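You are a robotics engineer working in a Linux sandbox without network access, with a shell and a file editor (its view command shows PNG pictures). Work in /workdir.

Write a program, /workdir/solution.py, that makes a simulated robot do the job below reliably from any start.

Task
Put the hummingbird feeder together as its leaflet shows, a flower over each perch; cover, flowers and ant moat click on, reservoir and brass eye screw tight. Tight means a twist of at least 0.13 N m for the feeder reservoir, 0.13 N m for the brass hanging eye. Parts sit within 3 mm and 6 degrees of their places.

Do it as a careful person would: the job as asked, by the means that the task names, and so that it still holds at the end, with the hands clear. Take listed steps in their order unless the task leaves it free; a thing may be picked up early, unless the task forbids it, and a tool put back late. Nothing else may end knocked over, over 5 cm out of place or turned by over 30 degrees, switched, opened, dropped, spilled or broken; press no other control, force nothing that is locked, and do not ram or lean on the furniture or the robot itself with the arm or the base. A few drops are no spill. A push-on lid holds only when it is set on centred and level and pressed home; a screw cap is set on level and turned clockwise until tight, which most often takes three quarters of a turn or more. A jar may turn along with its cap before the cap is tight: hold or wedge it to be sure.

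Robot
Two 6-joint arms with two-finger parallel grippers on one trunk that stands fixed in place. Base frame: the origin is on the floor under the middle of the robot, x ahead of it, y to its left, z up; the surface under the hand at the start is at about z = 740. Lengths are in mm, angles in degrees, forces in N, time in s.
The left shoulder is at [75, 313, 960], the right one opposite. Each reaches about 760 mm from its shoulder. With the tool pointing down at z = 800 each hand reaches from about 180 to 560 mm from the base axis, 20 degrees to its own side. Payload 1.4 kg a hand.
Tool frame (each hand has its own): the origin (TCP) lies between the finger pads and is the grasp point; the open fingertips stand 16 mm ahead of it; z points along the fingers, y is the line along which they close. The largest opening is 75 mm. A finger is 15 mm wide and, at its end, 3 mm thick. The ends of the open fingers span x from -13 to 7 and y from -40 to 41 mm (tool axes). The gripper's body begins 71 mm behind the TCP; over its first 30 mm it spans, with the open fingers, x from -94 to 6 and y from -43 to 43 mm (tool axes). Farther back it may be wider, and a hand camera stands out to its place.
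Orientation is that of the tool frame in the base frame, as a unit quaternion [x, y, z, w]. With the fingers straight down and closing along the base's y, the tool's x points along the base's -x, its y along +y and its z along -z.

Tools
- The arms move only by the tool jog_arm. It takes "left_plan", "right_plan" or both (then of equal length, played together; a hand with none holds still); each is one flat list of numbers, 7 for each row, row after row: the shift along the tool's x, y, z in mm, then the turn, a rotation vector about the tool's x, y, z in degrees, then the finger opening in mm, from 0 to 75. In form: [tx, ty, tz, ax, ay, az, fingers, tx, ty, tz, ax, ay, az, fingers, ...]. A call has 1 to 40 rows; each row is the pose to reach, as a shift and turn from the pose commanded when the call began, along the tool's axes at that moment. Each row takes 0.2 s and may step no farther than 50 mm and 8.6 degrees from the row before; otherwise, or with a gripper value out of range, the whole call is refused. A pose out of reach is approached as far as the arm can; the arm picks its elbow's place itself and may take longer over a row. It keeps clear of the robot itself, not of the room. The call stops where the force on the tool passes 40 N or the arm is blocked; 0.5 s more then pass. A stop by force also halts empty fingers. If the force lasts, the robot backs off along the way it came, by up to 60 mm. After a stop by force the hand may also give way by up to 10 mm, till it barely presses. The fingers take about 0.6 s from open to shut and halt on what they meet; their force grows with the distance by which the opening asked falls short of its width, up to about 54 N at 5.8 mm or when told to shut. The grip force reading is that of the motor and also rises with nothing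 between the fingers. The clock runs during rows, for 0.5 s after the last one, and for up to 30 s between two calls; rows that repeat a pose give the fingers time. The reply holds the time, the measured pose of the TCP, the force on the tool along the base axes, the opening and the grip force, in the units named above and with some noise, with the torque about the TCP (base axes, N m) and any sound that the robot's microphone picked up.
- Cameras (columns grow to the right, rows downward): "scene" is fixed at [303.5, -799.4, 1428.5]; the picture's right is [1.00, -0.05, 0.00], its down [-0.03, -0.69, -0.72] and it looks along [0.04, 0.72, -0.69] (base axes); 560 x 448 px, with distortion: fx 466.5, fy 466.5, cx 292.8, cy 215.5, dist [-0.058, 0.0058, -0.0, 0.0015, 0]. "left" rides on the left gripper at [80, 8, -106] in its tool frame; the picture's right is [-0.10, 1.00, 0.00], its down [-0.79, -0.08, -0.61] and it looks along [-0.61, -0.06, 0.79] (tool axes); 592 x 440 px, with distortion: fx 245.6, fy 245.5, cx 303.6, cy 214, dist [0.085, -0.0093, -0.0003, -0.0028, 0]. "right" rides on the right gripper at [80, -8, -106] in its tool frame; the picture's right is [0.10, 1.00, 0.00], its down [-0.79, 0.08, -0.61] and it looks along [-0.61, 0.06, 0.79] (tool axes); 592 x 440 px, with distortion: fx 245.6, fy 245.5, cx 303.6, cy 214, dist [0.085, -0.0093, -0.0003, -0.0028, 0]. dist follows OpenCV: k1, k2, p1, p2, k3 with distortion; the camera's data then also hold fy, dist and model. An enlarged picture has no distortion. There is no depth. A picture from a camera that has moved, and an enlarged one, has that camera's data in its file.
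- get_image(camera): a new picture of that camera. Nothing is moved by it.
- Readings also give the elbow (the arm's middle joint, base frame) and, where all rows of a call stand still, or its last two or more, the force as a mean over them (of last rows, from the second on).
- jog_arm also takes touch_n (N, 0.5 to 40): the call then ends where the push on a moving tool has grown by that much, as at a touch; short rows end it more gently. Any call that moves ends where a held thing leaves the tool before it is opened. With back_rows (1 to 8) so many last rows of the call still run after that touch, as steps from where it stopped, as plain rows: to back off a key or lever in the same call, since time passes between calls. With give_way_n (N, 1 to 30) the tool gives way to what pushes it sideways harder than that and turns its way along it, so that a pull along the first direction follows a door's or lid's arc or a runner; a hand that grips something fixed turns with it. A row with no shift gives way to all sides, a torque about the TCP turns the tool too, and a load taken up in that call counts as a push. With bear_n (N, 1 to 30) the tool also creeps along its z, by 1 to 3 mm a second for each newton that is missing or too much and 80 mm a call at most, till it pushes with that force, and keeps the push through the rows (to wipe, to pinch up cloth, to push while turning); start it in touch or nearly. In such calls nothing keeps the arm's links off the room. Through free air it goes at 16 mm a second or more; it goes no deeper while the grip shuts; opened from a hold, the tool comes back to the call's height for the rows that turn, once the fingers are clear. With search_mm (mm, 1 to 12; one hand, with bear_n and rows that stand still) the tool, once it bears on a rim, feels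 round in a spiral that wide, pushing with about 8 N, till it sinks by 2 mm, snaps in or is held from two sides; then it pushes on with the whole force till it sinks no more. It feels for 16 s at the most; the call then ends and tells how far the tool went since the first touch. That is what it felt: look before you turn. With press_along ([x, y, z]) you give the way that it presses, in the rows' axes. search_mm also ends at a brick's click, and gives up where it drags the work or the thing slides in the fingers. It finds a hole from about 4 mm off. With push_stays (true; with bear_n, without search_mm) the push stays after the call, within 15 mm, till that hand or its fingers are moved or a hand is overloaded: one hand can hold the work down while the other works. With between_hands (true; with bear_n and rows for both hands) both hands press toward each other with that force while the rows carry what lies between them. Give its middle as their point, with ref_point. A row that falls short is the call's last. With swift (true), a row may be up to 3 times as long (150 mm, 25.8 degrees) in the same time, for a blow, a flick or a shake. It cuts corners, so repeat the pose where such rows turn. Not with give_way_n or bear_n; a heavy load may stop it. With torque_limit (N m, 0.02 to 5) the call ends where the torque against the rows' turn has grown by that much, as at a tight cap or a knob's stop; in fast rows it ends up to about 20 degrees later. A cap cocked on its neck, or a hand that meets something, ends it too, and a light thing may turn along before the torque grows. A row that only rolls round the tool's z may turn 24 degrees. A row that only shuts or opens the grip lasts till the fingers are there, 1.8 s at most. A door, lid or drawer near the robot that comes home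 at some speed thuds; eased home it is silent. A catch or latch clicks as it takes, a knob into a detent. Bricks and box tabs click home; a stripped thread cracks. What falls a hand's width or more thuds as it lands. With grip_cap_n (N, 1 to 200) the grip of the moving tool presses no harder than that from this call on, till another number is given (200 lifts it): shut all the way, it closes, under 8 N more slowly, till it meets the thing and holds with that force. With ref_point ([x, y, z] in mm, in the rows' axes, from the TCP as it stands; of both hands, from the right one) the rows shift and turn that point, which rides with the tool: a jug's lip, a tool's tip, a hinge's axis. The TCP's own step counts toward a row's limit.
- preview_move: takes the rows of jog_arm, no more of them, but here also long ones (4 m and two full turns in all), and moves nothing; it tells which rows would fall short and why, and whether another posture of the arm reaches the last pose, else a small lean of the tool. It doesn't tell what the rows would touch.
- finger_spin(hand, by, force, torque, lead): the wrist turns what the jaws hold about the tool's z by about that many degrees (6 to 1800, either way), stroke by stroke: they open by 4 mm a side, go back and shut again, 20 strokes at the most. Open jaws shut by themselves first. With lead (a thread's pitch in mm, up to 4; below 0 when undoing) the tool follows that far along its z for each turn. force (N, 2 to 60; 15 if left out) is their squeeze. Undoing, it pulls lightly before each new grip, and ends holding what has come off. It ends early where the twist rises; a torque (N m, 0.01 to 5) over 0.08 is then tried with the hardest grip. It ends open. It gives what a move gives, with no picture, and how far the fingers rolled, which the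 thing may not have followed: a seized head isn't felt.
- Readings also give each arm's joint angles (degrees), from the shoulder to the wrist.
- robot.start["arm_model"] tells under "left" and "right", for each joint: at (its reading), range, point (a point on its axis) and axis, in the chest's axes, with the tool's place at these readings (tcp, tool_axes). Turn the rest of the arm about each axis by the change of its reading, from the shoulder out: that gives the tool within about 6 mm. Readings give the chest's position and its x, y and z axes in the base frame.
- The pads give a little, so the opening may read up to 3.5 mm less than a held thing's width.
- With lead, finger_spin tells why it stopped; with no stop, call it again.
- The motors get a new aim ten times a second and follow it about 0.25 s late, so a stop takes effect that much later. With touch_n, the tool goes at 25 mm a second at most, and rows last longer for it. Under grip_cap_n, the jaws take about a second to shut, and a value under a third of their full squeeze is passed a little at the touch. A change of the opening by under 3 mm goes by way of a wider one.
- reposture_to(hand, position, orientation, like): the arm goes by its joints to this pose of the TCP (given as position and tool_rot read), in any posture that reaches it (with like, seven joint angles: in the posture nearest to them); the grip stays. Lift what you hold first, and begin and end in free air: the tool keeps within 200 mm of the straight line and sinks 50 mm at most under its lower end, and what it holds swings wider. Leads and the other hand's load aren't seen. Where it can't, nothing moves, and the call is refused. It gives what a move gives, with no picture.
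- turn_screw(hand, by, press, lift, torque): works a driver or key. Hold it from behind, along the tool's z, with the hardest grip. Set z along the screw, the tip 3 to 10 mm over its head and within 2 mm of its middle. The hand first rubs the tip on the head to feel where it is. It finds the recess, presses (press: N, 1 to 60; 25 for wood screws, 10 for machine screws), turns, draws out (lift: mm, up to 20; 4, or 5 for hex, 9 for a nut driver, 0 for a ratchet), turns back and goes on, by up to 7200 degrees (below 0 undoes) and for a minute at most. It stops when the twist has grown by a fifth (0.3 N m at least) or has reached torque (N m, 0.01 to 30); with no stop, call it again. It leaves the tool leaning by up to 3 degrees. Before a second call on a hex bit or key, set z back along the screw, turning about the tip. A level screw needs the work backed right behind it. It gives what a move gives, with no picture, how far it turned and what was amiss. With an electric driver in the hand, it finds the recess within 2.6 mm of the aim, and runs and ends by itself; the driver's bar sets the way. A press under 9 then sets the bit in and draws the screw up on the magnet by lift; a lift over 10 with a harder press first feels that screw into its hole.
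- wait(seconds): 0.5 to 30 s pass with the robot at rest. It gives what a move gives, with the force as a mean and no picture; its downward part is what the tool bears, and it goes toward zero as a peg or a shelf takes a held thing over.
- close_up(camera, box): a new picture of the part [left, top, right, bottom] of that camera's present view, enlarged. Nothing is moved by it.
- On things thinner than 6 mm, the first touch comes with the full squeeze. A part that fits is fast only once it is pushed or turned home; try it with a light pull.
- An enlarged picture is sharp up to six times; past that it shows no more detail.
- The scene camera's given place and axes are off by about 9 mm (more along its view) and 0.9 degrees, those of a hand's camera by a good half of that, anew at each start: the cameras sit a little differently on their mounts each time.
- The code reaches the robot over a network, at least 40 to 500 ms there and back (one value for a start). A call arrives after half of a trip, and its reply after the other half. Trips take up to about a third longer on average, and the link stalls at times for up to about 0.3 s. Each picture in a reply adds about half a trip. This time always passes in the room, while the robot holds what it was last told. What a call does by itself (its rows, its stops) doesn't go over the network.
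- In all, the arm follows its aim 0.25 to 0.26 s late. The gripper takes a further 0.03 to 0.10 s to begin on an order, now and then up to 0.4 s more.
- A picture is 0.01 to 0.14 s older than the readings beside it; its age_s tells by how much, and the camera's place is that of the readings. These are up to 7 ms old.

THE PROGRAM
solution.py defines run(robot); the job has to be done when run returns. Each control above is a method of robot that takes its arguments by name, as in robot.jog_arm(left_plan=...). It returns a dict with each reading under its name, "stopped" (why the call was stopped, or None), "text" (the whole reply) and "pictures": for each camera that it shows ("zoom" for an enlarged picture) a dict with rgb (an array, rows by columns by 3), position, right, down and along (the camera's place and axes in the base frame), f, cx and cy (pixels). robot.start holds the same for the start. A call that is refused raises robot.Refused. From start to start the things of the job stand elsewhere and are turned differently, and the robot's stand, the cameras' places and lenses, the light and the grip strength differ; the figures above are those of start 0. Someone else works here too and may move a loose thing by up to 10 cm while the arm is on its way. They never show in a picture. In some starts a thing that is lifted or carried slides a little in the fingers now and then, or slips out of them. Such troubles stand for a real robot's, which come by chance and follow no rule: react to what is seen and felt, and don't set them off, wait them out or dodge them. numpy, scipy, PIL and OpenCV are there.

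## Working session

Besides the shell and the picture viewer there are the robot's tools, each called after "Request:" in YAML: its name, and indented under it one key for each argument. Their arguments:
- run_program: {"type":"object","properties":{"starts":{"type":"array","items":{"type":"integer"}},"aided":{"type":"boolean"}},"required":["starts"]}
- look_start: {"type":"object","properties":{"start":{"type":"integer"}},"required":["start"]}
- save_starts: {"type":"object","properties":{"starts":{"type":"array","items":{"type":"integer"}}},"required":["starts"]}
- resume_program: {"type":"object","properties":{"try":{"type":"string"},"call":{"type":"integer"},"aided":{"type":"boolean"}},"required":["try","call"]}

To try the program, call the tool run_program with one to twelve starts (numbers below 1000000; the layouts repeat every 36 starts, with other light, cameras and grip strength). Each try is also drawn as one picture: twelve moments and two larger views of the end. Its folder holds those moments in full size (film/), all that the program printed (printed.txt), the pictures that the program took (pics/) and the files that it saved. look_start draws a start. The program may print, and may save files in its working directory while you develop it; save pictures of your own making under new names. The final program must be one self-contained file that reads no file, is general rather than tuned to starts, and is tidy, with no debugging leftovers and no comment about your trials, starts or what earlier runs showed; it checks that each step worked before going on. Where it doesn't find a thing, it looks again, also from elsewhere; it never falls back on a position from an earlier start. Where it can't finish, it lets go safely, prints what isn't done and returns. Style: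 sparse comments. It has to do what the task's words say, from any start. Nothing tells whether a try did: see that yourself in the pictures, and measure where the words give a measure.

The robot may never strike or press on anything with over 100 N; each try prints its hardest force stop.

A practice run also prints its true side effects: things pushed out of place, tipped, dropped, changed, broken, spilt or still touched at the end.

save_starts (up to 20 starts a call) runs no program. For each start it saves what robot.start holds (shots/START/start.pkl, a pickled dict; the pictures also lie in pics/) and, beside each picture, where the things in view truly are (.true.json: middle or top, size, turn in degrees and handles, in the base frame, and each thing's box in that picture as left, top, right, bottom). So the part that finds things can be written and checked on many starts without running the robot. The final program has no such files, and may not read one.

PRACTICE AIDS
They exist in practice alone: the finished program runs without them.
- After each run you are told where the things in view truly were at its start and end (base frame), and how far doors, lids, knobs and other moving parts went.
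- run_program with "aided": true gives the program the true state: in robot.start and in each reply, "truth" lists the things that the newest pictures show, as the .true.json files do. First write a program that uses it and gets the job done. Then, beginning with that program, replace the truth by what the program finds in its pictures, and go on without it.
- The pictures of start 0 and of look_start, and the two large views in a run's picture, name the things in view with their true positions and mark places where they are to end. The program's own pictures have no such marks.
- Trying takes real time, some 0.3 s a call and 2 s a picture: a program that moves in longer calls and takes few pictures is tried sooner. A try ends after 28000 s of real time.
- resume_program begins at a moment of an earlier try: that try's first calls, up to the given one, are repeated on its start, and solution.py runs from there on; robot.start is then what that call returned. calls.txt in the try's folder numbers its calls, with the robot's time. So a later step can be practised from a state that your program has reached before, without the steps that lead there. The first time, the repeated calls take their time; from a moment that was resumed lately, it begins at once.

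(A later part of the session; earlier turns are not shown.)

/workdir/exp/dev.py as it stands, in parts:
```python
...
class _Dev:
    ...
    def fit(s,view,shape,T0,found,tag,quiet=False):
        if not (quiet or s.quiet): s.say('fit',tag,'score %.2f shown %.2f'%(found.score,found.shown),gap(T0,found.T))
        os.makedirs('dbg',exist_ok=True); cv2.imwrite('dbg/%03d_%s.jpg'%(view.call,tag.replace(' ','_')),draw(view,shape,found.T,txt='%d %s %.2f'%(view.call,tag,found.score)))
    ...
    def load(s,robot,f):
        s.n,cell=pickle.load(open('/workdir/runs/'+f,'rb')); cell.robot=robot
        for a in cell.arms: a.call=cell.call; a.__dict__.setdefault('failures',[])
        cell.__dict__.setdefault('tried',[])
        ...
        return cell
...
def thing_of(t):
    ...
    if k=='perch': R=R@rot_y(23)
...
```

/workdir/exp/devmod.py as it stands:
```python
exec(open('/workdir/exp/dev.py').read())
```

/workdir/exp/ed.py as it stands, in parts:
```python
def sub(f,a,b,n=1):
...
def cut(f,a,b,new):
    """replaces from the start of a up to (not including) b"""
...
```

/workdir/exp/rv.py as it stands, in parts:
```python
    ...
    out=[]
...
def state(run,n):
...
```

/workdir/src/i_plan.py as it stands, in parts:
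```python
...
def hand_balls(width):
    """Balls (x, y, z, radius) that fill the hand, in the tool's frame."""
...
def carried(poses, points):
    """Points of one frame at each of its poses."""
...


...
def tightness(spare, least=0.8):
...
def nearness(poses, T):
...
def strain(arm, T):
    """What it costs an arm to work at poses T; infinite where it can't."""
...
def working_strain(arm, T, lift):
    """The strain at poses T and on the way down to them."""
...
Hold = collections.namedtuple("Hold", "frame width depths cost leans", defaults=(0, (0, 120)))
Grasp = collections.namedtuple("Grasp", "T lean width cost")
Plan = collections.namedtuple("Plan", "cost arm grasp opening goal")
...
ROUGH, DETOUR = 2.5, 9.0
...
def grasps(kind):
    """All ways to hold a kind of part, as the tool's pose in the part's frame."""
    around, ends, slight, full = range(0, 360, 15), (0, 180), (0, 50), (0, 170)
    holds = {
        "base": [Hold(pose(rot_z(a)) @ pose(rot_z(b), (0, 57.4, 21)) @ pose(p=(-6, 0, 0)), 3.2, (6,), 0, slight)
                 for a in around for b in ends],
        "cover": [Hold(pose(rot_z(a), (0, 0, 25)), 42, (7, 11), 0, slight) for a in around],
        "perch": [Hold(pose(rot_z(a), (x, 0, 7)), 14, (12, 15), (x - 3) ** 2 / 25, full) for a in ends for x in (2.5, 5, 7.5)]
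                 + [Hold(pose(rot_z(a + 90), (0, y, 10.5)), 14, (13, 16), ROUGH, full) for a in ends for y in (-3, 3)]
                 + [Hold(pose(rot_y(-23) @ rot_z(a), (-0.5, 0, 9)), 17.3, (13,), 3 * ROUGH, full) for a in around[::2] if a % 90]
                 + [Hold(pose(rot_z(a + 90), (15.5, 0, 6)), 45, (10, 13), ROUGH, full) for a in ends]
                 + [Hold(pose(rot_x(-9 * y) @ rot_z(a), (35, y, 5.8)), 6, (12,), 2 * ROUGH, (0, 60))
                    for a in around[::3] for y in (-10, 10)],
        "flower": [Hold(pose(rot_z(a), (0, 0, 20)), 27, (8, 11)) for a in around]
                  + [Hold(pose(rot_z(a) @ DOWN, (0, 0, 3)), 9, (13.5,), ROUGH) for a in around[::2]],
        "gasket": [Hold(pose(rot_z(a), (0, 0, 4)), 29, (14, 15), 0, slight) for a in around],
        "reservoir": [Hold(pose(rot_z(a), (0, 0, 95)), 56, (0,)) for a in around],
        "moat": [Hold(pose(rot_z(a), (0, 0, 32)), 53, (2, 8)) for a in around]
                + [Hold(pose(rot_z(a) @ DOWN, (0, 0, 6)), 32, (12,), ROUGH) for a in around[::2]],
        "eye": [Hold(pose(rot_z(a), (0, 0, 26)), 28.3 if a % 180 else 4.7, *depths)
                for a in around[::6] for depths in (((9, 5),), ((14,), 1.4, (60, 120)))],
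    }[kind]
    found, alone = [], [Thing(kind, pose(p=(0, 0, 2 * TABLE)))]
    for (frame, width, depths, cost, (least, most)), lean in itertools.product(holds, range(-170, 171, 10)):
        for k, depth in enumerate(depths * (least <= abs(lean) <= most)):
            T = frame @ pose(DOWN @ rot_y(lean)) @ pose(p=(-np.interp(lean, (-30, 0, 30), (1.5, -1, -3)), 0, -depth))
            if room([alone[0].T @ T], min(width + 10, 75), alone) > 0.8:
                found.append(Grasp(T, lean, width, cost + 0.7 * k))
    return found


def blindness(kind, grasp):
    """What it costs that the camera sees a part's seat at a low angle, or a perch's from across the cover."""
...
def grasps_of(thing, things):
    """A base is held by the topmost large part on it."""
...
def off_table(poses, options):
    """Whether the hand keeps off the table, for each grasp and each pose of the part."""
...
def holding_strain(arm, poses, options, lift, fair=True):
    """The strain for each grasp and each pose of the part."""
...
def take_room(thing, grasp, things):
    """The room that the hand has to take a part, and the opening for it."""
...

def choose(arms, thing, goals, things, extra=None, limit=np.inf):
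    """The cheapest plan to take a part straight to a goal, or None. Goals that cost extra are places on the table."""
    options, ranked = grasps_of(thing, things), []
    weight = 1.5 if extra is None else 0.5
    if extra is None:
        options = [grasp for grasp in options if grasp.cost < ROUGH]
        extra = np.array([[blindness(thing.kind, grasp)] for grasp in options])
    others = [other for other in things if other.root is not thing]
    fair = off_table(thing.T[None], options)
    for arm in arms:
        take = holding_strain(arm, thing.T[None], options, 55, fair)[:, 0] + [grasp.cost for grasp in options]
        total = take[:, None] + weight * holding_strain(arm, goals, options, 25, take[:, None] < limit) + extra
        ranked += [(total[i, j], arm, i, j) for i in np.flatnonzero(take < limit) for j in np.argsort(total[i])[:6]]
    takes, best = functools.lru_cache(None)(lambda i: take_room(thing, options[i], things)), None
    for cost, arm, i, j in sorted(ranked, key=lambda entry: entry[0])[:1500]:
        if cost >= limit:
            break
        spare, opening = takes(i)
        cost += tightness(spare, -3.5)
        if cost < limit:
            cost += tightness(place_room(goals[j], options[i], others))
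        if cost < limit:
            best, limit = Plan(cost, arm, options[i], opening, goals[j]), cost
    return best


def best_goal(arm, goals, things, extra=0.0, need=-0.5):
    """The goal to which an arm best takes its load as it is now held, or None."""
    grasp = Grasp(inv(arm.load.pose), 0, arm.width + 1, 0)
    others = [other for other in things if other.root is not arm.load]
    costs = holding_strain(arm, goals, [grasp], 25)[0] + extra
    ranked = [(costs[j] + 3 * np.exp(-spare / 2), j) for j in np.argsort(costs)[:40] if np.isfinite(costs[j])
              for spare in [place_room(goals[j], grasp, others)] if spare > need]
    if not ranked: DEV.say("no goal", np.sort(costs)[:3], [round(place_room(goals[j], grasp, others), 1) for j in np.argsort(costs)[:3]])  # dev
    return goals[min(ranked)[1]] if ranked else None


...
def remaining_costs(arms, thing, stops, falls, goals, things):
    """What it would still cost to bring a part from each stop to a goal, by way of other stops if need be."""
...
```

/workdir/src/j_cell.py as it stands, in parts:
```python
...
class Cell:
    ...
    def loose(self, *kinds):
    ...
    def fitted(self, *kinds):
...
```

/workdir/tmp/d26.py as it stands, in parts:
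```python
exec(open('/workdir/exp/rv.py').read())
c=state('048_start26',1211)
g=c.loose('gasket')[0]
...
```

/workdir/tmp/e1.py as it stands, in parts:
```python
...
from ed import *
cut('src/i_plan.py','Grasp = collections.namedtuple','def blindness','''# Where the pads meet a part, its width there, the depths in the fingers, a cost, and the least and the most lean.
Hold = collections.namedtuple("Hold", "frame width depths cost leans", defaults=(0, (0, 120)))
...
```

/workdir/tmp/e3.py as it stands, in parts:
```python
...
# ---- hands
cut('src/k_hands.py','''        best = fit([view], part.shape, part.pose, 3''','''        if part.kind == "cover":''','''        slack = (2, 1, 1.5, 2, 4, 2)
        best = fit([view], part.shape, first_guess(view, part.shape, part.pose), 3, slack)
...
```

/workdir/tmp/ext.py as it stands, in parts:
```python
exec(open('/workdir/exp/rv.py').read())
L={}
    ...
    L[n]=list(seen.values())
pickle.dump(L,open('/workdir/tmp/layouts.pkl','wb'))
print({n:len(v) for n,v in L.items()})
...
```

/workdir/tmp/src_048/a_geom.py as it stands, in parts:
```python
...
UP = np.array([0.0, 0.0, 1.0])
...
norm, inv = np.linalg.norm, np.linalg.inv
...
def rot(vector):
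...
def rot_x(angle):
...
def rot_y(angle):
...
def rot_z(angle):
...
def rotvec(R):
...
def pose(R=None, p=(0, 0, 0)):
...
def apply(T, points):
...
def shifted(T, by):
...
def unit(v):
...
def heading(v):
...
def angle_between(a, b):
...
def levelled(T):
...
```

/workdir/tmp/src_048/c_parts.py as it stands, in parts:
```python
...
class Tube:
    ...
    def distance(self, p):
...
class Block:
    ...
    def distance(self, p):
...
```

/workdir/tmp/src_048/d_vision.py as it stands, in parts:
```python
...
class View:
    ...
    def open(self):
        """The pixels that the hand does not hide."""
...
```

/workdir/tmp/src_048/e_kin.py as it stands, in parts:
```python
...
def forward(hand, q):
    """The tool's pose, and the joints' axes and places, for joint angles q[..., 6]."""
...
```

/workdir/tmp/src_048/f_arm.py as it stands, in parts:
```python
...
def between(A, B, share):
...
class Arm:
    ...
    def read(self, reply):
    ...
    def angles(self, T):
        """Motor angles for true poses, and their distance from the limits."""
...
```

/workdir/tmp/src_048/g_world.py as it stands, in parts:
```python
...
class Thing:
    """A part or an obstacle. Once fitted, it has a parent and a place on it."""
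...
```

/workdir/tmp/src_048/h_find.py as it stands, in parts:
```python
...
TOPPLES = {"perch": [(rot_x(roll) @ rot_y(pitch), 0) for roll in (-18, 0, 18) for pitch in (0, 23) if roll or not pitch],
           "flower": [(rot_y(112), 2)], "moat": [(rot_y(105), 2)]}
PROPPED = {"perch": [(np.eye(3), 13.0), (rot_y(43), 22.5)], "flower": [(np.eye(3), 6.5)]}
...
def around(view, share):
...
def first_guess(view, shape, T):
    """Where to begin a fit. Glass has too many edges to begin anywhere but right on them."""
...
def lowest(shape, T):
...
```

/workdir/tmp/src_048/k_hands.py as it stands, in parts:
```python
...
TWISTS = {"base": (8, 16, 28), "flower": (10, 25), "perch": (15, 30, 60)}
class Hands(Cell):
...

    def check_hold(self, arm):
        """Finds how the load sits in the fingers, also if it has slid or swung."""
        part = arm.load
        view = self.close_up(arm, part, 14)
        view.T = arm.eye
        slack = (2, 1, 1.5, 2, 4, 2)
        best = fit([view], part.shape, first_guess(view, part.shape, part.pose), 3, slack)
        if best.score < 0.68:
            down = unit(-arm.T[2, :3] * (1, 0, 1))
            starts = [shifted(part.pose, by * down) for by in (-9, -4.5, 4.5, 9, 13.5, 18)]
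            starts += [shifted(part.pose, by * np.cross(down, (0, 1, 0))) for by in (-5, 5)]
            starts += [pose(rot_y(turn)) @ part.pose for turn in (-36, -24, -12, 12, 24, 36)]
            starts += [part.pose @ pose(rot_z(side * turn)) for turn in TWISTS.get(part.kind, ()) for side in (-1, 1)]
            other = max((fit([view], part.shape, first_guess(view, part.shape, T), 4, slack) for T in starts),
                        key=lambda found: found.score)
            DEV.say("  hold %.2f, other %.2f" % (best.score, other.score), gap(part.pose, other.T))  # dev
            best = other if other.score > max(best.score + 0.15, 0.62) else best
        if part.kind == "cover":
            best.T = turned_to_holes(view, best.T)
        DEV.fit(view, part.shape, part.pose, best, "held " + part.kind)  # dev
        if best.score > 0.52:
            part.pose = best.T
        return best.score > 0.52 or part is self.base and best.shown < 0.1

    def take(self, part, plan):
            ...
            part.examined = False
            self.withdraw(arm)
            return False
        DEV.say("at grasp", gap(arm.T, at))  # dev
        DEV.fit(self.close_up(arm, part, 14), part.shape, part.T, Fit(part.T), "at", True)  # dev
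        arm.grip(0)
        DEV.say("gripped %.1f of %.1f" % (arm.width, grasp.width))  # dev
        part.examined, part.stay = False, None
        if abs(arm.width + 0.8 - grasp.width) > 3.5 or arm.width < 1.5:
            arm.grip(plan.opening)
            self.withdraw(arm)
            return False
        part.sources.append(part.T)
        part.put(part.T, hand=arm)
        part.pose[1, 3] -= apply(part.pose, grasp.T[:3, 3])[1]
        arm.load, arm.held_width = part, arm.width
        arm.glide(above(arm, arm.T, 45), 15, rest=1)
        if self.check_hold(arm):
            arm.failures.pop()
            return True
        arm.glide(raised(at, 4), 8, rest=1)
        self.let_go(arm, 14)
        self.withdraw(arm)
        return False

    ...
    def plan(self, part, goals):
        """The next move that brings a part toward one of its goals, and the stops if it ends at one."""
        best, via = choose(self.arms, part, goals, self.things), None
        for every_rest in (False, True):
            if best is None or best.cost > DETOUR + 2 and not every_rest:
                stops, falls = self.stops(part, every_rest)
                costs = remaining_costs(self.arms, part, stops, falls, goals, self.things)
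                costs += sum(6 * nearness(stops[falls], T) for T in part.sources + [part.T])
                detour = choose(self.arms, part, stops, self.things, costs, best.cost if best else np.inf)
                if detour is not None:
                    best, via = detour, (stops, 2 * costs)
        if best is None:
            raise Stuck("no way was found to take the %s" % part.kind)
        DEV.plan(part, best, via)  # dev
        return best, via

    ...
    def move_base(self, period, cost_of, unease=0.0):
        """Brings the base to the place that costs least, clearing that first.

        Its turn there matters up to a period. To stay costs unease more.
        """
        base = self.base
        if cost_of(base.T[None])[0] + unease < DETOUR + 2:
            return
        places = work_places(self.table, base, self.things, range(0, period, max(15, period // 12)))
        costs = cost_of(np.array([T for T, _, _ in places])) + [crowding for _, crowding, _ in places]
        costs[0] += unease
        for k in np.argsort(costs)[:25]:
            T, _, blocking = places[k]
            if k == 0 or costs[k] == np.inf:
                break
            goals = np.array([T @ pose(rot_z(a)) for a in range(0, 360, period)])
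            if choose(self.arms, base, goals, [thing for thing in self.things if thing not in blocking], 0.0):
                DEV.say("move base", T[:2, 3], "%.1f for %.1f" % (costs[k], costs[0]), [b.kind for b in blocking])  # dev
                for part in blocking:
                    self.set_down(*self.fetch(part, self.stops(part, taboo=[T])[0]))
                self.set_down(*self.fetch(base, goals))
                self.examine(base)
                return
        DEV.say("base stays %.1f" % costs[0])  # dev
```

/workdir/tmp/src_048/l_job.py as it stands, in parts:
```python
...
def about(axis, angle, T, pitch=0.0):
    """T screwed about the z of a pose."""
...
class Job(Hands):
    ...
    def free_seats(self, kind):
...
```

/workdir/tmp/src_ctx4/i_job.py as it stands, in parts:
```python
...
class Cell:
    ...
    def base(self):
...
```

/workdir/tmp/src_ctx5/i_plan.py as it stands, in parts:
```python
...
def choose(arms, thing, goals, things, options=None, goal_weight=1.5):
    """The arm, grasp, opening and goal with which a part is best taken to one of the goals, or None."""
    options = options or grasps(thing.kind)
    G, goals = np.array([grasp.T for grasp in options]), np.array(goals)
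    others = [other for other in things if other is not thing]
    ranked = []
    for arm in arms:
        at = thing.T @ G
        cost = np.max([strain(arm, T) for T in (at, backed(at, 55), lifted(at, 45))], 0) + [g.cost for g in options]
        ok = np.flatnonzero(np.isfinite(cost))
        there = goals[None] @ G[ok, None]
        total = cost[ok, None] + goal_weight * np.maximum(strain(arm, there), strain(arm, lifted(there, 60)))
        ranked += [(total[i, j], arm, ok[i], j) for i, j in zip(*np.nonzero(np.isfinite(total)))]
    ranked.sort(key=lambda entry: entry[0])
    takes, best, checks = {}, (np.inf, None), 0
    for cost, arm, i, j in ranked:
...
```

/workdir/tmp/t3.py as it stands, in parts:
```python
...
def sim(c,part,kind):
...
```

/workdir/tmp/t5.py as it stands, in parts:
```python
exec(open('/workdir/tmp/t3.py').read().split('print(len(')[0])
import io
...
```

```bash
cd /workdir && cat > tmp/ext2.py <<'E'
exec(open('/workdir/exp/rv.py').read())
L=pickle.load(open('/workdir/tmp/layouts.pkl','rb'))
c=state('048_start28',0)
for a in c.arms: a.errors=np.zeros(18); a.failures=[]
def takeable(part,things):
    opts=grasps(part.kind); fair=off_table(part.T[None],opts); best=(np.inf,)
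    for arm in c.arms:
        take=holding_strain(arm,part.T[None],opts,55,fair)[:,0]+[g.cost for g in opts]
        for i in np.argsort(take)[:150]:
            if take[i]>=best[0]: break
            sp=take_room(part,opts[i],things)[0]
            best=min(best,(take[i]+tightness(sp,-3.5),arm.hand[0],opts[i].lean,opts[i].width,round(sp,1)))
    return '%.0f'%best[0]+''.join(' %s'%x for x in best[1:])
for n,v in L.items():
    for t in v:
        d=min(np.hypot(t['centre'][0]-60,t['centre'][1]-s*300) for s in (1,-1)); k=NAMES[t['name']]
        if k in SHAPES and (d<215 or t['centre'][0]<236 or d>625):
            out=[]
            for dx in ((0,-10,-20) if d<600 else (0,10,20)):
                things=[thing_of(u) for u in v]; part=things[v.index(t)]
                for u in things: u.pose=shifted(u.pose,(dx,0,0))
                things.append(Thing("robot", pose(p=(0, 0, TABLE))))
                out.append(takeable(part,things))
            print(n,k,t['centre'],round(d),'|'.join(out))
E
python3 tmp/ext2.py
```

```text
0 eye [726.0, 315.0, 761.0] 666 inf|inf|inf
1 flower [680.0, -388.0, 750.0] 626 5 r -40 27 7.3|5 r -40 27 7.3|8 r -40 27 7.3
1 reservoir [690.0, 157.0, 802.0] 646 8 l -50 56 7.3|8 l -50 56 7.3|10 l -50 56 7.3
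2 flower [242.0, -329.0, 750.0] 184 0 r 0 27 7.3|0 r 0 27 7.3|0 r 10 27 7.3
2 flower [255.0, -271.0, 750.0] 197 0 r 0 27 7.3|0 r 0 27 7.3|0 r 0 27 7.3
2 eye [260.0, 338.0, 761.0] 204 0 l 0 28.3 7.3|0 l 0 28.3 7.3|0 l 10 28.3 7.3
3 perch [235.0, -75.0, 747.0] 285 0 r 20 14 6.6|0 l -30 14 7.3|1 l -20 14 2.6
3 perch [247.0, -290.0, 751.0] 187 1 r 40 14 7.3|1 r 40 14 7.3|1 r 40 14 6.4
5 perch [637.0, -58.0, 747.0] 626 6 r -20 14 3.0|7 r -20 14 3.0|8 r -20 14 4.3
5 flower [627.0, 6.0, 750.0] 639 6 l -40 27 7.3|8 l -50 27 3.1|8 l -50 27 3.1
7 flower [232.0, -52.0, 750.0] 302 0 r 0 27 7.3|0 r 10 27 7.3|1 r 10 27 3.4
8 perch [623.0, 2.0, 747.0] 637 10 r -40 14 2.1|10 r -40 14 2.1|10 r -40 14 2.1
9 perch [254.0, -292.0, 747.0] 194 0 r 30 14 7.3|0 r 30 14 7.3|1 r 30 14 3.5
9 eye [272.0, 276.0, 761.0] 213 0 l 0 28.3 7.3|0 l 0 4.7 7.3|0 l 0 4.7 7.3
10 perch [244.0, -348.0, 747.0] 190 1 r 40 14 7.3|1 r 40 14 7.3|1 r 40 14 3.3
10 flower [247.0, -286.0, 750.0] 188 0 r 0 27 7.3|0 r 0 27 7.3|0 r 0 27 7.3
11 perch [253.0, -241.0, 747.0] 202 0 r -20 14 7.3|0 r -20 14 7.3|0 r 20 14 7.3
11 gasket [237.0, 415.0, 743.0] 211 1 l 0 29 2.4|1 l 0 29 2.4|1 l 0 29 2.4
13 perch [703.0, -343.0, 747.0] 644 7 r -70 14 7.3|7 r -70 14 7.3|8 r -70 14 7.3
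13 flower [645.0, -45.0, 750.0] 638 6 r -40 27 7.3|8 r -50 27 3.1|8 r -50 27 3.1
13 eye [632.0, 17.0, 761.0] 638 inf|inf|inf
14 flower [649.0, -2.0, 750.0] 660 8 r -50 27 3.1|9 r -50 27 3.1|10 r -50 27 5.0
15 reservoir [673.0, 5.0, 802.0] 680 13 l -60 56 7.3|13 l -60 56 7.3|14 l -60 56 7.3
16 perch [247.0, -322.0, 747.0] 188 0 r 30 14 4.7|1 r 40 14 7.3|1 r 40 14 7.3
16 eye [219.0, 141.0, 761.0] 225 1 l 20 4.7 7.3|1 l 20 4.7 7.3|1 l 20 4.7 7.3
17 base [635.0, -13.0, 754.0] 643 5 r -40 3.2 7.0|5 r -40 3.2 7.0|7 r -40 3.2 7.0
17 perch [692.0, -192.0, 747.0] 641 6 r -60 14 7.3|11 r -60 14 7.3|inf
17 perch [711.0, -305.0, 747.0] 651 14 r -40 17.3 7.3|inf|inf
17 moat [684.0, 420.0, 761.0] 635 6 l -40 53 6.6|8 l -50 53 7.3|8 l -50 53 6.7
18 perch [232.0, -163.0, 747.0] 220 0 r -10 14 7.3|1 r -10 14 5.8|1 r 0 14 7.3
18 gasket [198.0, 101.0, 743.0] 242 4 l 30 29 1.5|4 l 30 29 1.5|15 l 30 29 -0.3
18 cover [248.0, 348.0, 756.0] 194 1 l 0 42 3.7|1 l 0 42 3.7|1 l 0 42 3.7
18 flower [189.0, -256.0, 750.0] 136 21 r 30 27 -0.8|29 r 40 27 -1.4|inf
20 reservoir [679.0, 193.0, 802.0] 628 8 l -50 56 7.3|8 l -50 56 7.3|8 l -50 56 7.3
21 perch [653.0, -20.0, 747.0] 656 11 r -20 14 7.3|17 l -50 14 2.0|inf
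23 eye [253.0, 238.0, 761.0] 203 0 l 0 28.3 7.3|0 l 10 28.3 7.3|0 l 10 28.3 7.3
24 perch [253.0, -209.0, 747.0] 213 0 r -10 14 7.3|1 r -10 14 6.1|1 r 0 14 7.3
24 perch [262.0, -338.0, 747.0] 206 0 r -20 14 7.3|0 r -20 14 7.1|0 r -10 14 7.3
26 perch [201.0, -171.0, 747.0] 191 2 r 40 14 4.6|2 r 40 14 3.5|2 r 50 14 7.3
26 gasket [205.0, 338.0, 743.0] 150 3 l 20 29 0.9|inf|inf
26 flower [203.0, 91.0, 750.0] 253 1 l 20 27 7.3|2 l 20 27 3.2|2 l 20 27 3.9
26 flower [223.0, -274.0, 750.0] 165 0 r 0 27 7.0|1 r 10 27 4.7|2 r 20 27 3.4
29 eye [744.0, 289.0, 761.0] 684 inf|inf|inf
30 perch [663.0, -103.0, 747.0] 634 11 r -40 14 2.1|13 r -40 14 2.1|15 r -50 17.3 7.3
30 gasket [688.0, 319.0, 743.0] 628 6 l -40 29 0.8|7 l -40 29 0.8|9 l -40 29 1.6
30 flower [729.0, -270.0, 750.0] 670 30 r -50 27 -1.0|inf|inf
30 reservoir [687.0, 64.0, 802.0] 670 12 l -60 56 7.3|13 l -60 56 7.3|13 l -60 56 7.3
```

```bash
cd /workdir && cat > tmp/d26b.py <<'E'
exec(open('/workdir/exp/rv.py').read())
c=state('048_start28',0)
for a in c.arms: a.errors=np.zeros(18); a.failures=[]
g=Thing('gasket',pose(p=(195,338,740.2))); things=[g,Thing("robot", pose(p=(0, 0, TABLE)))]
opts=grasps('gasket'); fair=off_table(g.T[None],opts)[:,0]
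arm=c.arms[0]
Ts=np.array([g.T@o.T for o in opts])
q,sp=arm.angles(Ts); s=strain(arm,Ts); w=working_strain(arm,Ts,55)
for i in np.argsort(-sp*fair)[:8]:
    T=Ts[i]
    corners = carried(forward(arm.hand, q[i])[0], CORNERS[:, :3]) - UP * TABLE
    print(opts[i].lean, round(heading(T[:,0])), q[i].round(), sp[i].round(1), s[i], w[i], (SOLIDS["robot"][0].distance(corners)-CORNERS[:,3]).round(), take_room(g,opts[i],things))
c=state('048_start29',1273); e=c.loose('eye')[0]; print(e.T)
L=pickle.load(open('/workdir/tmp/layouts.pkl','rb'))
print([t for t in L[29] if 'eye' in t['name']],[t for t in L[26] if t['centre'][0]<340 and t['centre'][1]>200])
print({k:len(grasps(k)) for k in SHAPES})
E
python3 tmp/d26b.py
```

```text
30 -135 [-30.  37. 130.  43.  82.  13.] 45.3 2.1729099033545825 2.221507476772013 [ 11.  75.  24. 130.  82.] (np.float64(1.5086539647745667), 51)
30 165 [ -1.  37. 130.  42.  98. -14.] 45.1 2.17314599878454 2.2199435430959 [  9.  53.  71. 126. 145.] (np.float64(1.5086539647745667), 51)
30 180 [ -8.  38. 128.  44.  94.  -7.] 43.7 2.1750536074101525 2.234015898879441 [  9.  64.  64. 140. 140.] (np.float64(1.3256628518316234), 51)
30 -150 [-22.  38. 128.  44.  86.   7.] 43.6 2.1752256587795213 2.2350108415962575 [ 10.  75.  39. 141. 106.] (np.float64(1.5086539647745667), 51)
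30 -165 [-15.  38. 127.  45.  90.  -0.] 43.0 2.1760744219412294 2.239902785903635 [  9.  71.  53. 145. 126.] (np.float64(1.5086539647745667), 51)
30 -120 [-37.  36. 133.  40.  79.  21.] 42.1 2.1775789689259324 2.204710354088829 [ 13.  71.   9. 111.  58.] (np.float64(1.5086539647745667), 51)
30 150 [  6.  35. 133.  39. 102. -21.] 41.8 2.17828101010117 2.2031243988523785 [ 10.  39.  75. 106. 141.] (np.float64(1.5086539647745667), 51)
20 -165 [-15.  29. 137.  35.  90.  -0.] 38.3 inf inf [ -6.  58.  39. 135. 116.] (np.float64(-24.631778569107155), 51)
[[ -0.26  -0.97   0.   737.75]
 [  0.97  -0.26   0.   293.23]
 [  0.     0.     1.   740.  ]
 [  0.     0.     0.     1.  ]]
[{'name': 'brass hanging eye', 'centre': [744.0, 289.0, 761.0], 'size': [31.0, 18.0, 41.0], 'yaw': -66.0, 'tilt': 0, 'foot_top_z': [740.0, 781.0]}] [{'name': 'rubber gasket', 'centre': [205.0, 338.0, 743.0], 'size': [29.0, 29.0, 6.0], 'yaw': 29.0, 'tilt': 0, 'foot_top_z': [740.0, 746.0]}, {'name': 'feeder cover', 'centre': [308.0, 282.0, 756.0], 'size': [119.0, 119.0, 33.0], 'yaw': -94.0, 'tilt': 0, 'foot_top_z': [740.0, 773.0]}, {'name': 'brass hanging eye', 'centre': [304.0, 390.0, 761.0], 'size': [31.0, 18.0, 41.0], 'yaw': -22.0, 'tilt': 0, 'foot_top_z': [740.0, 781.0]}]
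{'base': 216, 'cover': 504, 'perch': 877, 'flower': 1356, 'gasket': 528, 'reservoir': 576, 'moat': 1308, 'eye': 238}
```

```bash
cd /workdir && cat src/a_geom.py | sed -n 1,102p | grep -n "def \|^import\|^from\|^[A-Z]" ; cat > tmp/e2.py <<'E'
import sys; sys.path.insert(0,'/workdir/exp')
from ed import *
sub('src/i_plan.py','''Grasp = collections.namedtuple("Grasp", "T lean width cost")''','''Grasp = collections.namedtuple("Grasp", "T lean width depth cost proper", defaults=(None,))''')
sub('src/i_plan.py','Grasp(T, lean, width, cost + 0.7 * k)','Grasp(T, lean, width, depth, cost + 0.7 * k)')
sub('src/i_plan.py','Grasp(inv(arm.load.pose), 0, arm.width + 1, 0)','Grasp(inv(arm.load.pose), 0, arm.width + 1, 0, 0)')
sub('src/i_plan.py','''                 + [Hold(pose(rot_y(-23) @ rot_z(a), (-0.5, 0, 9)), 17.3, (13,), 3 * ROUGH, full) for a in around[::2] if a % 90]
''','')
cut('src/i_plan.py','def choose(','    weight = 1.5','''def skewed_grasps(arms, thing, things):
    """For a part that is hard to get at: the easiest grasps that are turned from proper ones as far as the pads allow."""
    options = []
    for turn in itertools.product(range(-20, 21, 10), (0, 5), range(-30, 31, 15)):
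        R = Rotation.from_rotvec(turn, degrees=True).as_matrix()
        for grasp in grasps_of(thing, things):
            aside, _, deeper = np.abs(R[1]) * grasp.width / 2
            if aside < 4 and deeper <= max(14.5 - grasp.depth, 0.5) and (any(turn[::2]) or turn[1]):
                options.append(grasp._replace(T=grasp.T @ pose(R, (UP - R[:, 2]) * grasp.depth), proper=grasp,
                                              cost=grasp.cost + ROUGH + norm(turn) / 8))
    fair = off_table(thing.T[None], options)
    costs = np.min([holding_strain(arm, thing.T[None], options, 55, fair)[:, 0] for arm in arms], 0)
    costs += [grasp.cost for grasp in options]
    ranked = sorted((costs[i] + tightness(take_room(thing, options[i], things)[0], -3.5), i)
                    for i in np.argsort(costs)[:1500] if np.isfinite(costs[i]))
    return [options[i] for cost, i in ranked[:40] if np.isfinite(cost)]


def choose(arms, thing, options, goals, things, extra=None, limit=np.inf):
    """The cheapest plan to take a part straight to a goal, or None. Goals that cost extra are places on the table."""
    ranked = []
''')
sub('src/i_plan.py',' and (any(turn[::2]) or turn[1])',' and any(turn)')
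sub('src/i_plan.py','''    ranked = []
    weight = 1.5 if extra is None else 0.5
''','''    weight, ranked = 1.5 if extra is None else 0.5, []
''')
cut('src/k_hands.py','        best, via = choose(','        if best is None:\n            raise Stuck','''        options = grasps_of(part, self.things)
        best, via = choose(self.arms, part, options, goals, self.things), None
        for limit, every_rest, askew in ((DETOUR + 2, False, False), (np.inf, True, False), (3 * DETOUR, None, True)):
            if best is None or best.cost > limit:
                if askew:
                    options = skewed_grasps(self.arms, part, self.things)
                else:
                    stops, falls = self.stops(part, every_rest)
                    costs = remaining_costs(self.arms, part, stops, falls, goals, self.things)
                    costs += sum(6 * nearness(stops[falls], T) for T in part.sources + [part.T])
                detour = options and choose(self.arms, part, options, stops, self.things, costs, best.cost if best else np.inf)
                if detour:
                    best, via = detour, (stops, 2 * costs)
''')
sub('src/k_hands.py','''            if choose(self.arms, base, goals, [thing for thing in self.things if thing not in blocking], 0.0):''',
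'''            staying = [thing for thing in self.things if thing not in blocking]
            if choose(self.arms, base, grasps_of(base, staying), goals, staying, 0.0):''')
sub('src/k_hands.py','''    def check_hold(self, arm):
        """Finds how the load sits in the fingers, also if it has slid or swung."""''','''    def check_hold(self, arm, proper=None):
        """Finds how the load sits in the fingers, also if it has slid, swung or turned into a proper grasp."""''')
sub('src/k_hands.py','''        best = fit([view], part.shape, first_guess(view, part.shape, part.pose), 3, slack)
        if best.score < 0.68:
            down = unit(-arm.T[2, :3] * (1, 0, 1))
            starts = [shifted(part.pose, by * down) for by in (-9, -4.5, 4.5, 9, 13.5, 18)]
            starts += [shifted(part.pose, by * np.cross(down, (0, 1, 0))) for by in (-5, 5)]
            starts += [pose(rot_y(turn)) @ part.pose for turn in (-36, -24, -12, 12, 24, 36)]
            starts += [part.pose @ pose(rot_z(side * turn)) for turn in TWISTS.get(part.kind, ()) for side in (-1, 1)]
            other = max((fit([view], part.shape, first_guess(view, part.shape, T), 4, slack) for T in starts),
                        key=lambda found: found.score)
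''','''        best = best_of([between(part.pose, inv(proper.T), k) for k in (0, 0.5, 1)] if proper else [part.pose], 3)
        if best.score < 0.68:
            down = unit(-arm.T[2, :3] * (1, 0, 1))
            starts = [shifted(part.pose, by * down) for by in (-9, -4.5, 4.5, 9, 13.5, 18)]
            starts += [shifted(part.pose, by * np.cross(down, (0, 1, 0))) for by in (-5, 5)]
            starts += [pose(rot_y(turn)) @ part.pose for turn in (-36, -24, -12, 12, 24, 36)]
            starts += [part.pose @ pose(rot_z(side * turn)) for turn in TWISTS.get(part.kind, ()) for side in (-1, 1)]
            other = best_of(starts, 4)
''')
sub('src/k_hands.py','''        slack = (2, 1, 1.5, 2, 4, 2)
''','''
        def best_of(starts, reach):
            return max((fit([view], part.shape, first_guess(view, part.shape, T), reach, (2, 1, 1.5, 2, 4, 2)) for T in starts),
                       key=lambda found: found.score)

''')
sub('src/k_hands.py','''        if self.check_hold(arm):
            arm.failures.pop()''','''        if self.check_hold(arm, grasp.proper):
            arm.failures.pop()''')
E
python3 tmp/e2.py; grep -n "choose(" src/*.py tmp/p2.py tmp/t3.py tmp/t5.py; cat tmp/t3.py | head -40; grep -n "def plan" -A1 exp/dev.py | cut -c1-600
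```

```text
3:Lengths are in mm and angles in degrees. A pose is a 4 x 4 matrix in the base frame.
5:import collections
6:import contextlib
7:import functools
8:import itertools
9:import re
11:import cv2
12:import numpy as np
13:from scipy import ndimage
14:from scipy.spatial import ConvexHull
15:from scipy.spatial.transform import Rotation
17:TABLE = 740.0
18:UP = np.array([0.0, 0.0, 1.0])
19:DOWN = np.diag([-1.0, 1.0, -1.0])
20:HANDS = ("left", "right")
26:def rot(vector):
30:def rot_x(angle):
34:def rot_y(angle):
38:def rot_z(angle):
42:def rotvec(R):
46:def pose(R=None, p=(0, 0, 0)):
54:def apply(T, points):
58:def shifted(T, by):
64:def raised(T, by):
68:def nudged(T, d):
73:def gap(A, B):
78:def unit(v):
82:def wrap(angle, period=360.0):
86:def heading(v):
90:def angle_between(a, b):
94:def swing(a, b):
99:def levelled(T):
src/i_plan.py:284:def choose(arms, thing, options, goals, things, extra=None, limit=np.inf):
src/k_hands.py:111:        best, via = choose(self.arms, part, options, goals, self.things), None
src/k_hands.py:120:                detour = options and choose(self.arms, part, options, stops, self.things, costs, best.cost if best else np.inf)
src/k_hands.py:193:            if choose(self.arms, base, grasps_of(base, staying), goals, staying, 0.0):
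exec(open('/workdir/exp/rv.py').read())
np.set_printoptions(precision=1,suppress=True,linewidth=200)
def sim(c,part,kind):
    parent=next(t for t in c.things if t.kind==SEATS[kind][0])
    seats=[s@pose(rot_z(a)) for s in c.free_seats(kind) for a in range(0,360,TURN_STEPS[kind])]
    for _ in range(5):
        t=time.time()
        try: p,via=c.plan(part,parent.T@np.array(seats))
        except Stuck as e: print(e); return
        print('   %.1fs'%(time.time()-t))
        if not via: return
        T=p.goal; part.sources.append(part.T)
        if part.kind=='perch' and T[2,2]>.8: T=shifted(resting('perch',RESTS['perch'][0],heading(T[:,0])),np.r_[apply(T,part.shape.middle)[:2],0])
        if part.kind in('flower','moat') and -.4<T[2,2]<-.1: T=shifted(resting(part.kind,RESTS[part.kind][2],heading(T[:,2])),np.r_[apply(T,part.shape.middle)[:2],0])
        part.put(T)
print(len(grasps('perch')),len(grasps('eye')))
c=state('047_start39',410); sim(c,c.loose('perch')[0],'perch')
c=state('047_start45',552); sim(c,min(c.loose('perch'),key=lambda t:t.T[2,2]),'perch')
c=state('047_start53',1124); sim(c,c.loose('eye')[0],'eye')
39:    def plan(s,part,p,via): s.say('plan',part.kind,part.middle.round(),'tilt %.0f'%angle_between(part.T[:3,2],UP),'cost %.1f'%p.cost,p.arm.hand,'lean',p.grasp.lean,'w',p.grasp.width,'open',p.opening,'tool %.0f > %.0f'%(angle_between((part.T@p.grasp.T)[:3,2],-UP),angle_between((p.goal@p.grasp.T)[:3,2],-UP)),'VIA %s'%p.goal[:2,3].round() if via else '')
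40-    def survey(s,c):
```

```bash
cd /workdir && cat > tmp/e3.py <<'E'
import sys; sys.path.insert(0,'/workdir/exp')
from ed import *
sub('exp/dev.py',"'VIA %s'%p.goal[:2,3].round() if via else '')","'VIA %s'%p.goal[:2,3].round() if via else '','d',p.grasp.depth,'SKEW %s'%rotvec((inv(p.grasp.proper.T)@p.grasp.T)[:3,:3]).round() if p.grasp.proper else '')")
sub('src/i_plan.py','''        R = Rotation.from_rotvec(turn, degrees=True).as_matrix()
        for grasp in grasps_of(thing, things):
''','''        R = rot(turn)
        for grasp in proper:
''')
sub('src/i_plan.py','''    options = []
    for turn in''','''    proper, options = grasps_of(thing, things), []
    for turn in''')
sub('src/k_hands.py','if abs(arm.width + 0.8 - grasp.width) > 3.5 or','if abs(arm.width + 0.8 - grasp.width) > (5 if grasp.proper else 3.5) or')
sub('tmp/ext2.py','def takeable(part,things):\n    opts=grasps(part.kind);','def takeable(part,things):\n    opts=grasps(part.kind)+skewed_grasps(c.arms,part,things);')
sub('tmp/ext2.py','opts[i].width,round(sp,1)))','opts[i].width,round(sp,1),str(rotvec((inv(opts[i].proper.T)@opts[i].T)[:3,:3]).round().astype(int)) if opts[i].proper else ""))')
sub('tmp/ext2.py',"(d<215 or t['centre'][0]<236 or d>625)","(d<160 or t['centre'][0]<200 or d>633)")
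sub('tmp/ext2.py',"((0,-10,-20) if d<600 else (0,10,20))","((0,-15,-30) if d<600 else (0,15,30))")
sub('tmp/ext2.py',"                for u in things: u.pose","                things=[u for u in things if u is part or u.kind!='cover']\n                for u in things: u.pose")
E
python3 tmp/e3.py; sed -n 26,28p src/a_geom.py; time python3 tmp/ext2.py
```

```text
def rot(vector):
    return cv2.Rodrigues(np.radians(np.asarray(vector, float)))[0]

0 eye [726.0, 315.0, 761.0] 666 63 l -50 28.3 -3.4 [-10   0  15]|69 l -50 28.3 -3.4 [-10   0  15]|inf
1 reservoir [690.0, 157.0, 802.0] 646 8 l -50 56 7.3 |9 l -50 56 7.3 |12 l -60 56 7.3 
5 flower [627.0, 6.0, 750.0] 639 6 l -40 27 7.3 |8 l -50 27 3.1 |9 l -50 27 3.1 
8 perch [623.0, 2.0, 747.0] 637 10 r -40 14 2.1 |10 r -40 14 2.1 |11 r -40 14 2.1 
13 perch [703.0, -343.0, 747.0] 644 7 r -70 14 7.3 |7 r -70 14 7.3 |11 r -70 14 7.3 
13 flower [645.0, -45.0, 750.0] 638 6 r -40 27 7.3 |8 r -50 27 3.1 |9 r -50 27 3.1 
13 eye [632.0, 17.0, 761.0] 638 10 l -30 28.3 6.2 [-20   0  15]|11 l -40 4.7 4.5 [20  0  0]|13 l -40 28.3 6.1 [-20   0  15]
14 flower [649.0, -2.0, 750.0] 660 8 r -50 27 3.1 |9 r -50 27 3.1 |12 r -50 27 5.0 
15 reservoir [673.0, 5.0, 802.0] 680 13 l -60 56 7.3 |13 l -60 56 7.3 |18 l -60 56 7.3 
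17 base [635.0, -13.0, 754.0] 643 5 r -40 3.2 7.0 |6 r -40 3.2 7.0 |8 r -50 3.2 3.3 
17 perch [692.0, -192.0, 747.0] 641 6 r -60 14 7.3 |9 r -70 14 6.4 [0 5 0]|13 r -70 14 6.2 [ 10   5 -15]
17 perch [711.0, -305.0, 747.0] 651 11 r -60 14 4.9 [ 20   5 -15]|12 r -60 14 4.7 [ 20   0 -15]|15 r -70 14 2.5 [ 20   5 -15]
17 moat [684.0, 420.0, 761.0] 635 6 l -40 53 6.6 |8 l -50 53 6.7 |8 l -50 53 6.7 
18 gasket [198.0, 101.0, 743.0] 242 4 l 30 29 1.5 |4 l 30 29 1.5 |13 l 30 29 0.4 [0 5 0]
18 flower [189.0, -256.0, 750.0] 136 5 r 10 27 3.0 [-10   5   0]|7 r 20 27 3.0 [10  5 15]|47 r 20 27 -2.6 [20  5 15]
21 perch [653.0, -20.0, 747.0] 656 11 r -20 14 7.3 |13 r -30 14 7.0 [-10   5   0]|16 r -30 14 2.9 [-10   5  15]
26 gasket [205.0, 338.0, 743.0] 150 3 l 20 29 0.9 |4 l 30 29 1.5 |inf
29 eye [744.0, 289.0, 761.0] 684 15 l -50 28.3 6.2 [20  0  0]|19 l -50 28.3 6.2 [20  0  0]|inf
30 perch [663.0, -103.0, 747.0] 634 11 r -40 14 2.1 |15 r -40 14 2.1 |17 r -50 14 2.2 [0 5 0]
30 flower [729.0, -270.0, 750.0] 670 13 r -50 27 4.2 [ 10   5 -15]|15 r -50 27 3.4 [ 20   5 -15]|20 r -50 27 3.4 [ 20   5 -15]
30 reservoir [687.0, 64.0, 802.0] 670 12 l -60 56 7.3 |13 l -60 56 7.3 |14 l -60 56 7.3 
real	1m6.948s
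user	1m6.723s
sys	0m0.176s
```

```bash
cd /workdir && cat > tmp/t6.py <<'E'
exec(open('/workdir/tmp/t3.py').read().split("print(len(grasps")[0])
L=pickle.load(open('/workdir/tmp/layouts.pkl','rb'))
print([(t['name'],t['centre'],t['yaw']) for t in L[0] if t['centre'][0]>600 and t['centre'][1]>100])
c=state('048_start29',1273); sim(c,c.loose('eye')[0],'eye')
for dx in (0,15):
    c=state('048_start29',1273); e=c.loose('eye')[0]; e.put(shifted(thing_of([t for t in L[0] if 'eye' in t['name']][0]).T,(dx,0,0))); sim(c,e,'eye')
c=state('048_start29',1400); print(c.loose('eye')[0].middle); sim(c,c.loose('eye')[0],'eye')
c=state('048_start26',1211); sim(c,c.loose('gasket')[0],'gasket')
c=state('047_start39',410); sim(c,c.loose('perch')[0],'perch')
c=state('047_start45',552); sim(c,min(c.loose('perch'),key=lambda t:t.T[2,2]),'perch')
c=state('047_start53',1124); sim(c,c.loose('eye')[0],'eye')
E
python3 tmp/t6.py; grep -n "TROUBLE no way\|TROUBLE the perch could" runs/048_start2[12]/say.txt | cut -c1-120
```

```text
[('feeder reservoir', [623.0, 357.0, 802.0], 103.0), ('brass hanging eye', [726.0, 315.0, 761.0], 99.0)]
[1269 0s 1c] plan eye [738. 293. 760.] tilt 0 cost 28.9 left lean -50 w 28.3 open 50.3 tool 51 > 51 VIA [335. 265.] d 9 SKEW [10.  0. -0.]
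   0.9s
[1269 0s 1c] plan eye [335. 265. 760.] tilt 0 cost 2.4 left lean 10 w 28.3 open 50.3 tool 10 > 10  d 9 
   0.0s
[1269 0s 2c] plan eye [726. 315. 761.] tilt 0 cost 23.7 left lean -50 w 28.3 open 50.3 tool 50 > 50 VIA [350. 295.] d 9 
   0.5s
[1269 0s 2c] plan eye [350. 295. 760.] tilt 0 cost 2.4 left lean 10 w 28.3 open 50.3 tool 10 > 10  d 9 
   0.0s
[1269 0s 3c] plan eye [741. 315. 761.] tilt 0 cost 27.8 left lean -50 w 28.3 open 50.3 tool 50 > 50 VIA [350. 295.] d 9 
   0.8s
[1269 0s 3c] plan eye [350. 295. 760.] tilt 0 cost 2.4 left lean 10 w 28.3 open 50.3 tool 10 > 10  d 9 
   0.0s
[758.5 313.7 746.6]
no way was found to take the eye
no way was found to take the gasket
[408 0s 18c] plan perch [ 233. -294.  752.] tilt 91 cost 31.4 right lean 10 w 6 open 28 tool 19 > 58 VIA [ 447. -139.] d 12 SKEW [10. -0.  0.]
   6.7s
[408 0s 18c] plan perch [ 440. -125.  747.] tilt 23 cost 6.6 right lean -20 w 14 open 36 tool 3 > 20  d 15 
   0.1s
[549 0s 20c] plan perch [ 314. -448.  751.] tilt 90 cost 26.9 right lean -50 w 6 open 28 tool 42 > 44 VIA [ 283. -318.] d 12 
   2.1s
[549 0s 20c] plan perch [ 275. -305.  747.] tilt 23 cost 3.8 right lean 0 w 14 open 36 tool 23 > 0  d 15 
   0.1s
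[1123 0s 21c] plan eye [451.  21. 747.] tilt 103 cost 156.8 left lean 100 w 28.3 open 50.3 tool 3 > 3 VIA [395. 335.] d 14 
   1.0s
[1123 0s 22c] plan eye [395. 355. 746.] tilt 103 cost 143.9 left lean -90 w 28.3 open 37.3 tool 13 > 90  d 14 
   1.0s
runs/048_start21/say.txt:381:[813 883s 104c] TROUBLE the perch could not be taken fetch:145 < fit_part:166 < step:385 < 
runs/048_start21/say.txt:521:[1036 1120s 136c] TROUBLE the perch could not be taken fetch:145 < fit_part:166 < step:385 
runs/048_start22/say.txt:110:[178 246s 70c] TROUBLE no way was found to take the perch plan:117 < fetch:126 < fit_part:1
runs/048_start22/say.txt:167:[249 356s 104c] TROUBLE no way was found to take the perch plan:117 < fetch:126 < fit_part:
runs/048_start22/say.txt:538:[893 1235s 246c] TROUBLE the perch could not be taken fetch:145 < fit_part:166 < step:385 <
```

```bash
cd /workdir && cat > tmp/t7.py <<'E'
exec(open('/workdir/tmp/t3.py').read().split("print(len(grasps")[0])
c=state('047_start53',1124); e=c.loose('eye')[0]
print(e.T, lowest(e.shape,e.T), apply(e.T,(0,0,26)), c.base.T[:3,3])
opts=grasps('eye'); fair=off_table(e.T[None],opts)[:,0]
parent=c.fitted('moat')[0]
goals=parent.T@np.array([s@pose(rot_z(a)) for s in c.free_seats('eye') for a in range(0,360,10)])
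for g,f in zip(opts,fair):
    if g.width>20 and abs(g.lean)>40 and (e.T@g.T)[2,2]<-0.5:
        b=hand_balls(37); P=apply(e.T@g.T,b[:,:3]); k=np.argmin(P[:,2]-b[:,3])
        print(g.lean,g.depth,f,'tool %.0f'%angle_between((e.T@g.T)[:3,2],-UP),'low %.1f'%(P[k,2]-b[k,3]-TABLE),b[k],[holding_strain(a,goals,[g],25).min().round(1) for a in c.arms],'blind %.0f'%blindness('eye',g))
E
python3 tmp/t7.py | grep -v "^-*[0-9]* [59] "
```

```text
[[  0.2   0.2  -1.  470.6]
 [  1.   -0.    0.2  16.5]
 [  0.   -1.   -0.2 751. ]
 [  0.    0.    0.    1. ]] 0.18956371585568377 [445.8  21.8 745.4] [445.2 158.6 740.1]
-120 14 True tool 17 low 2.7 [ 4.5 20.3 15.5  0.3] [np.float64(inf), np.float64(inf)] blind 163
-110 14 True tool 7 low 3.1 [ 4.5 20.3 15.5  0.3] [np.float64(inf), np.float64(inf)] blind 130
-100 14 True tool 3 low 3.1 [-6.9 20.3 15.5  0.3] [np.float64(inf), np.float64(62.8)] blind 103
-90 14 True tool 13 low 1.7 [-6.9 20.3 15.5  0.3] [np.float64(41.5), np.float64(44.0)] blind 79
-80 14 False tool 23 low 0.4 [-6.9 20.3 15.5  0.3] [np.float64(28.5), np.float64(31.1)] blind 58
-70 14 False tool 33 low -0.8 [-6.9 20.3 15.5  0.3] [np.float64(19.0), np.float64(21.6)] blind 41
-60 14 False tool 43 low -11.1 [-89.   34.5 -78.   23. ] [np.float64(12.2), np.float64(14.7)] blind 27
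60 14 False tool 43 low -1.2 [  4.5 -20.3  15.5   0.3] [np.float64(12.9), np.float64(20.2)] blind 0
70 14 False tool 33 low -0.3 [  4.5 -20.3  15.5   0.3] [np.float64(inf), np.float64(inf)] blind 0
80 14 False tool 23 low 0.8 [  4.5 -20.3  15.5   0.3] [np.float64(inf), np.float64(inf)] blind 0
90 14 True tool 13 low 1.9 [  4.5 -20.3  15.5   0.3] [np.float64(inf), np.float64(inf)] blind 0
100 14 True tool 3 low 3.2 [  4.5 -20.3  15.5   0.3] [np.float64(inf), np.float64(inf)] blind 3
110 14 True tool 7 low 3.0 [ -6.9 -20.3  15.5   0.3] [np.float64(inf), np.float64(inf)] blind 8
120 14 True tool 17 low 2.4 [ -6.9 -20.3  15.5   0.3] [np.float64(inf), np.float64(inf)] blind 15
```

```bash
cd /workdir && cat > tmp/e4.py <<'E'
import sys; sys.path.insert(0,'/workdir/exp')
from ed import *
sub('src/i_plan.py','''        "eye": [Hold(pose(rot_z(a), (0, 0, 26)), 28.3 if a % 180 else 4.7, *depths)
                for a in around[::6] for depths in (((9, 5),), ((14,), 1.4, (60, 120)))],
''','''        "eye": [Hold(pose(rot_z(a), (0, 0, 26)), 28.3 if a % 180 else 4.7, (9, 5)) for a in around[::6]]
               + [Hold(pose(rot_z(a + 90), (0, 0, 26)), 28.3, (14,), 1.4, (60, 120)) for a in ends]
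               + [Hold(pose(rot_z(a + 90), (0, 0, 6.5)), 17.7, (13,), ROUGH, (50, 120)) for a in ends],
''')
sub('src/h_find.py','''"flower": [(rot_y(112), 2)], "moat": [(rot_y(105), 2)]}''','''"flower": [(rot_y(112), 2)], "moat": [(rot_y(105), 2)], "eye": [(rot_x(24), 0), (rot_x(-24), 0)]}''')
sub('tmp/t3.py',"        part.put(T)","        if part.kind=='eye' and T[2,2]>.8: T=pose(levelled(T)[:3,:3],(T[0,3],T[1,3],740))\n        part.put(T)")
E
python3 tmp/e4.py; cat > tmp/t7.py <<'E'
exec(open('/workdir/tmp/t3.py').read().split("print(len(grasps")[0])
for yaw in (0,60,120,180,240,300):
    c=state('047_start53',1124); e=c.loose('eye')[0]
    e.put(about(pose(p=e.middle),yaw,e.T)); print('yaw',yaw); sim(c,e,'eye')
for n in (178,249):
    c=state('048_start22',n); p=min(c.loose('perch'),key=lambda t:norm(t.middle-c.tried[-1])); print(p.middle,p.T[2,2]); sim(c,p,'perch')
E
python3 tmp/t7.py | grep -v "^   .*s$"
```

```text
yaw 0
[1123 0s 2c] plan eye [451.  21. 747.] tilt 103 cost 156.8 left lean 100 w 28.3 open 50.3 tool 3 > 3 VIA [395. 335.] d 14 
[1123 0s 3c] plan eye [395. 355. 746.] tilt 103 cost 143.9 left lean -90 w 28.3 open 37.3 tool 13 > 90  d 14 
yaw 60
[1123 0s 4c] plan eye [451.  21. 747.] tilt 103 cost 144.0 left lean -90 w 28.3 open 37.3 tool 13 > 90  d 14 
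yaw 120
[1123 0s 6c] plan eye [451.  21. 747.] tilt 103 cost 148.2 right lean -90 w 28.3 open 37.3 tool 13 > 90  d 14 
yaw 180
[1123 0s 7c] plan eye [451.  21. 747.] tilt 103 cost 156.3 left lean -110 w 28.3 open 50.3 tool 7 > 7 VIA [395. 335.] d 14 
[1123 0s 8c] plan eye [395. 355. 746.] tilt 103 cost 143.9 left lean -90 w 28.3 open 37.3 tool 13 > 90  d 14 
yaw 240
[1123 0s 10c] plan eye [451.  21. 747.] tilt 103 cost 145.4 left lean -90 w 28.3 open 37.3 tool 13 > 90  d 14 
yaw 300
[1123 0s 11c] plan eye [451.  21. 747.] tilt 103 cost 157.2 right lean 110 w 28.3 open 50.3 tool 7 > 7 VIA [412. -25.] d 14 
[1123 0s 12c] plan eye [395. -35. 746.] tilt 103 cost 144.1 left lean -90 w 28.3 open 37.3 tool 13 > 90  d 14 
[600.3 -69.3 746.9] 0.9205048534524404
[178 0s 13c] plan perch [600. -69. 747.] tilt 23 cost 21.4 right lean -60 w 14 open 36 tool 37 > 41 VIA [303. 280.] d 12 
[178 0s 13c] plan perch [305. 295. 747.] tilt 23 cost 2.0 left lean 0 w 14 open 36 tool 23 > 0  d 12 
[310.3 -65.1 746.6] -0.9933221029138914
[249 0s 17c] plan perch [310. -65. 747.] tilt 173 cost 53.5 right lean 170 w 14 open 23 tool 2 > 13 VIA [313. -78.] d 15 SKEW [0. 5. 0.]
[249 0s 23c] plan perch [305. -65. 755.] tilt 172 cost 39.3 left lean 130 w 14 open 36 tool 42 > 40 VIA [349. 386.] d 15 
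[249 0s 27c] plan perch [350. 385. 762.] tilt 90 cost 27.0 left lean -60 w 14 open 36 tool 35 > 57 VIA [357. 371.] d 15 SKEW [  0.   5. -15.]
[249 0s 27c] plan perch [350. 385. 747.] tilt 23 cost 2.0 left lean 0 w 14 open 36 tool 23 > 0  d 12 
```

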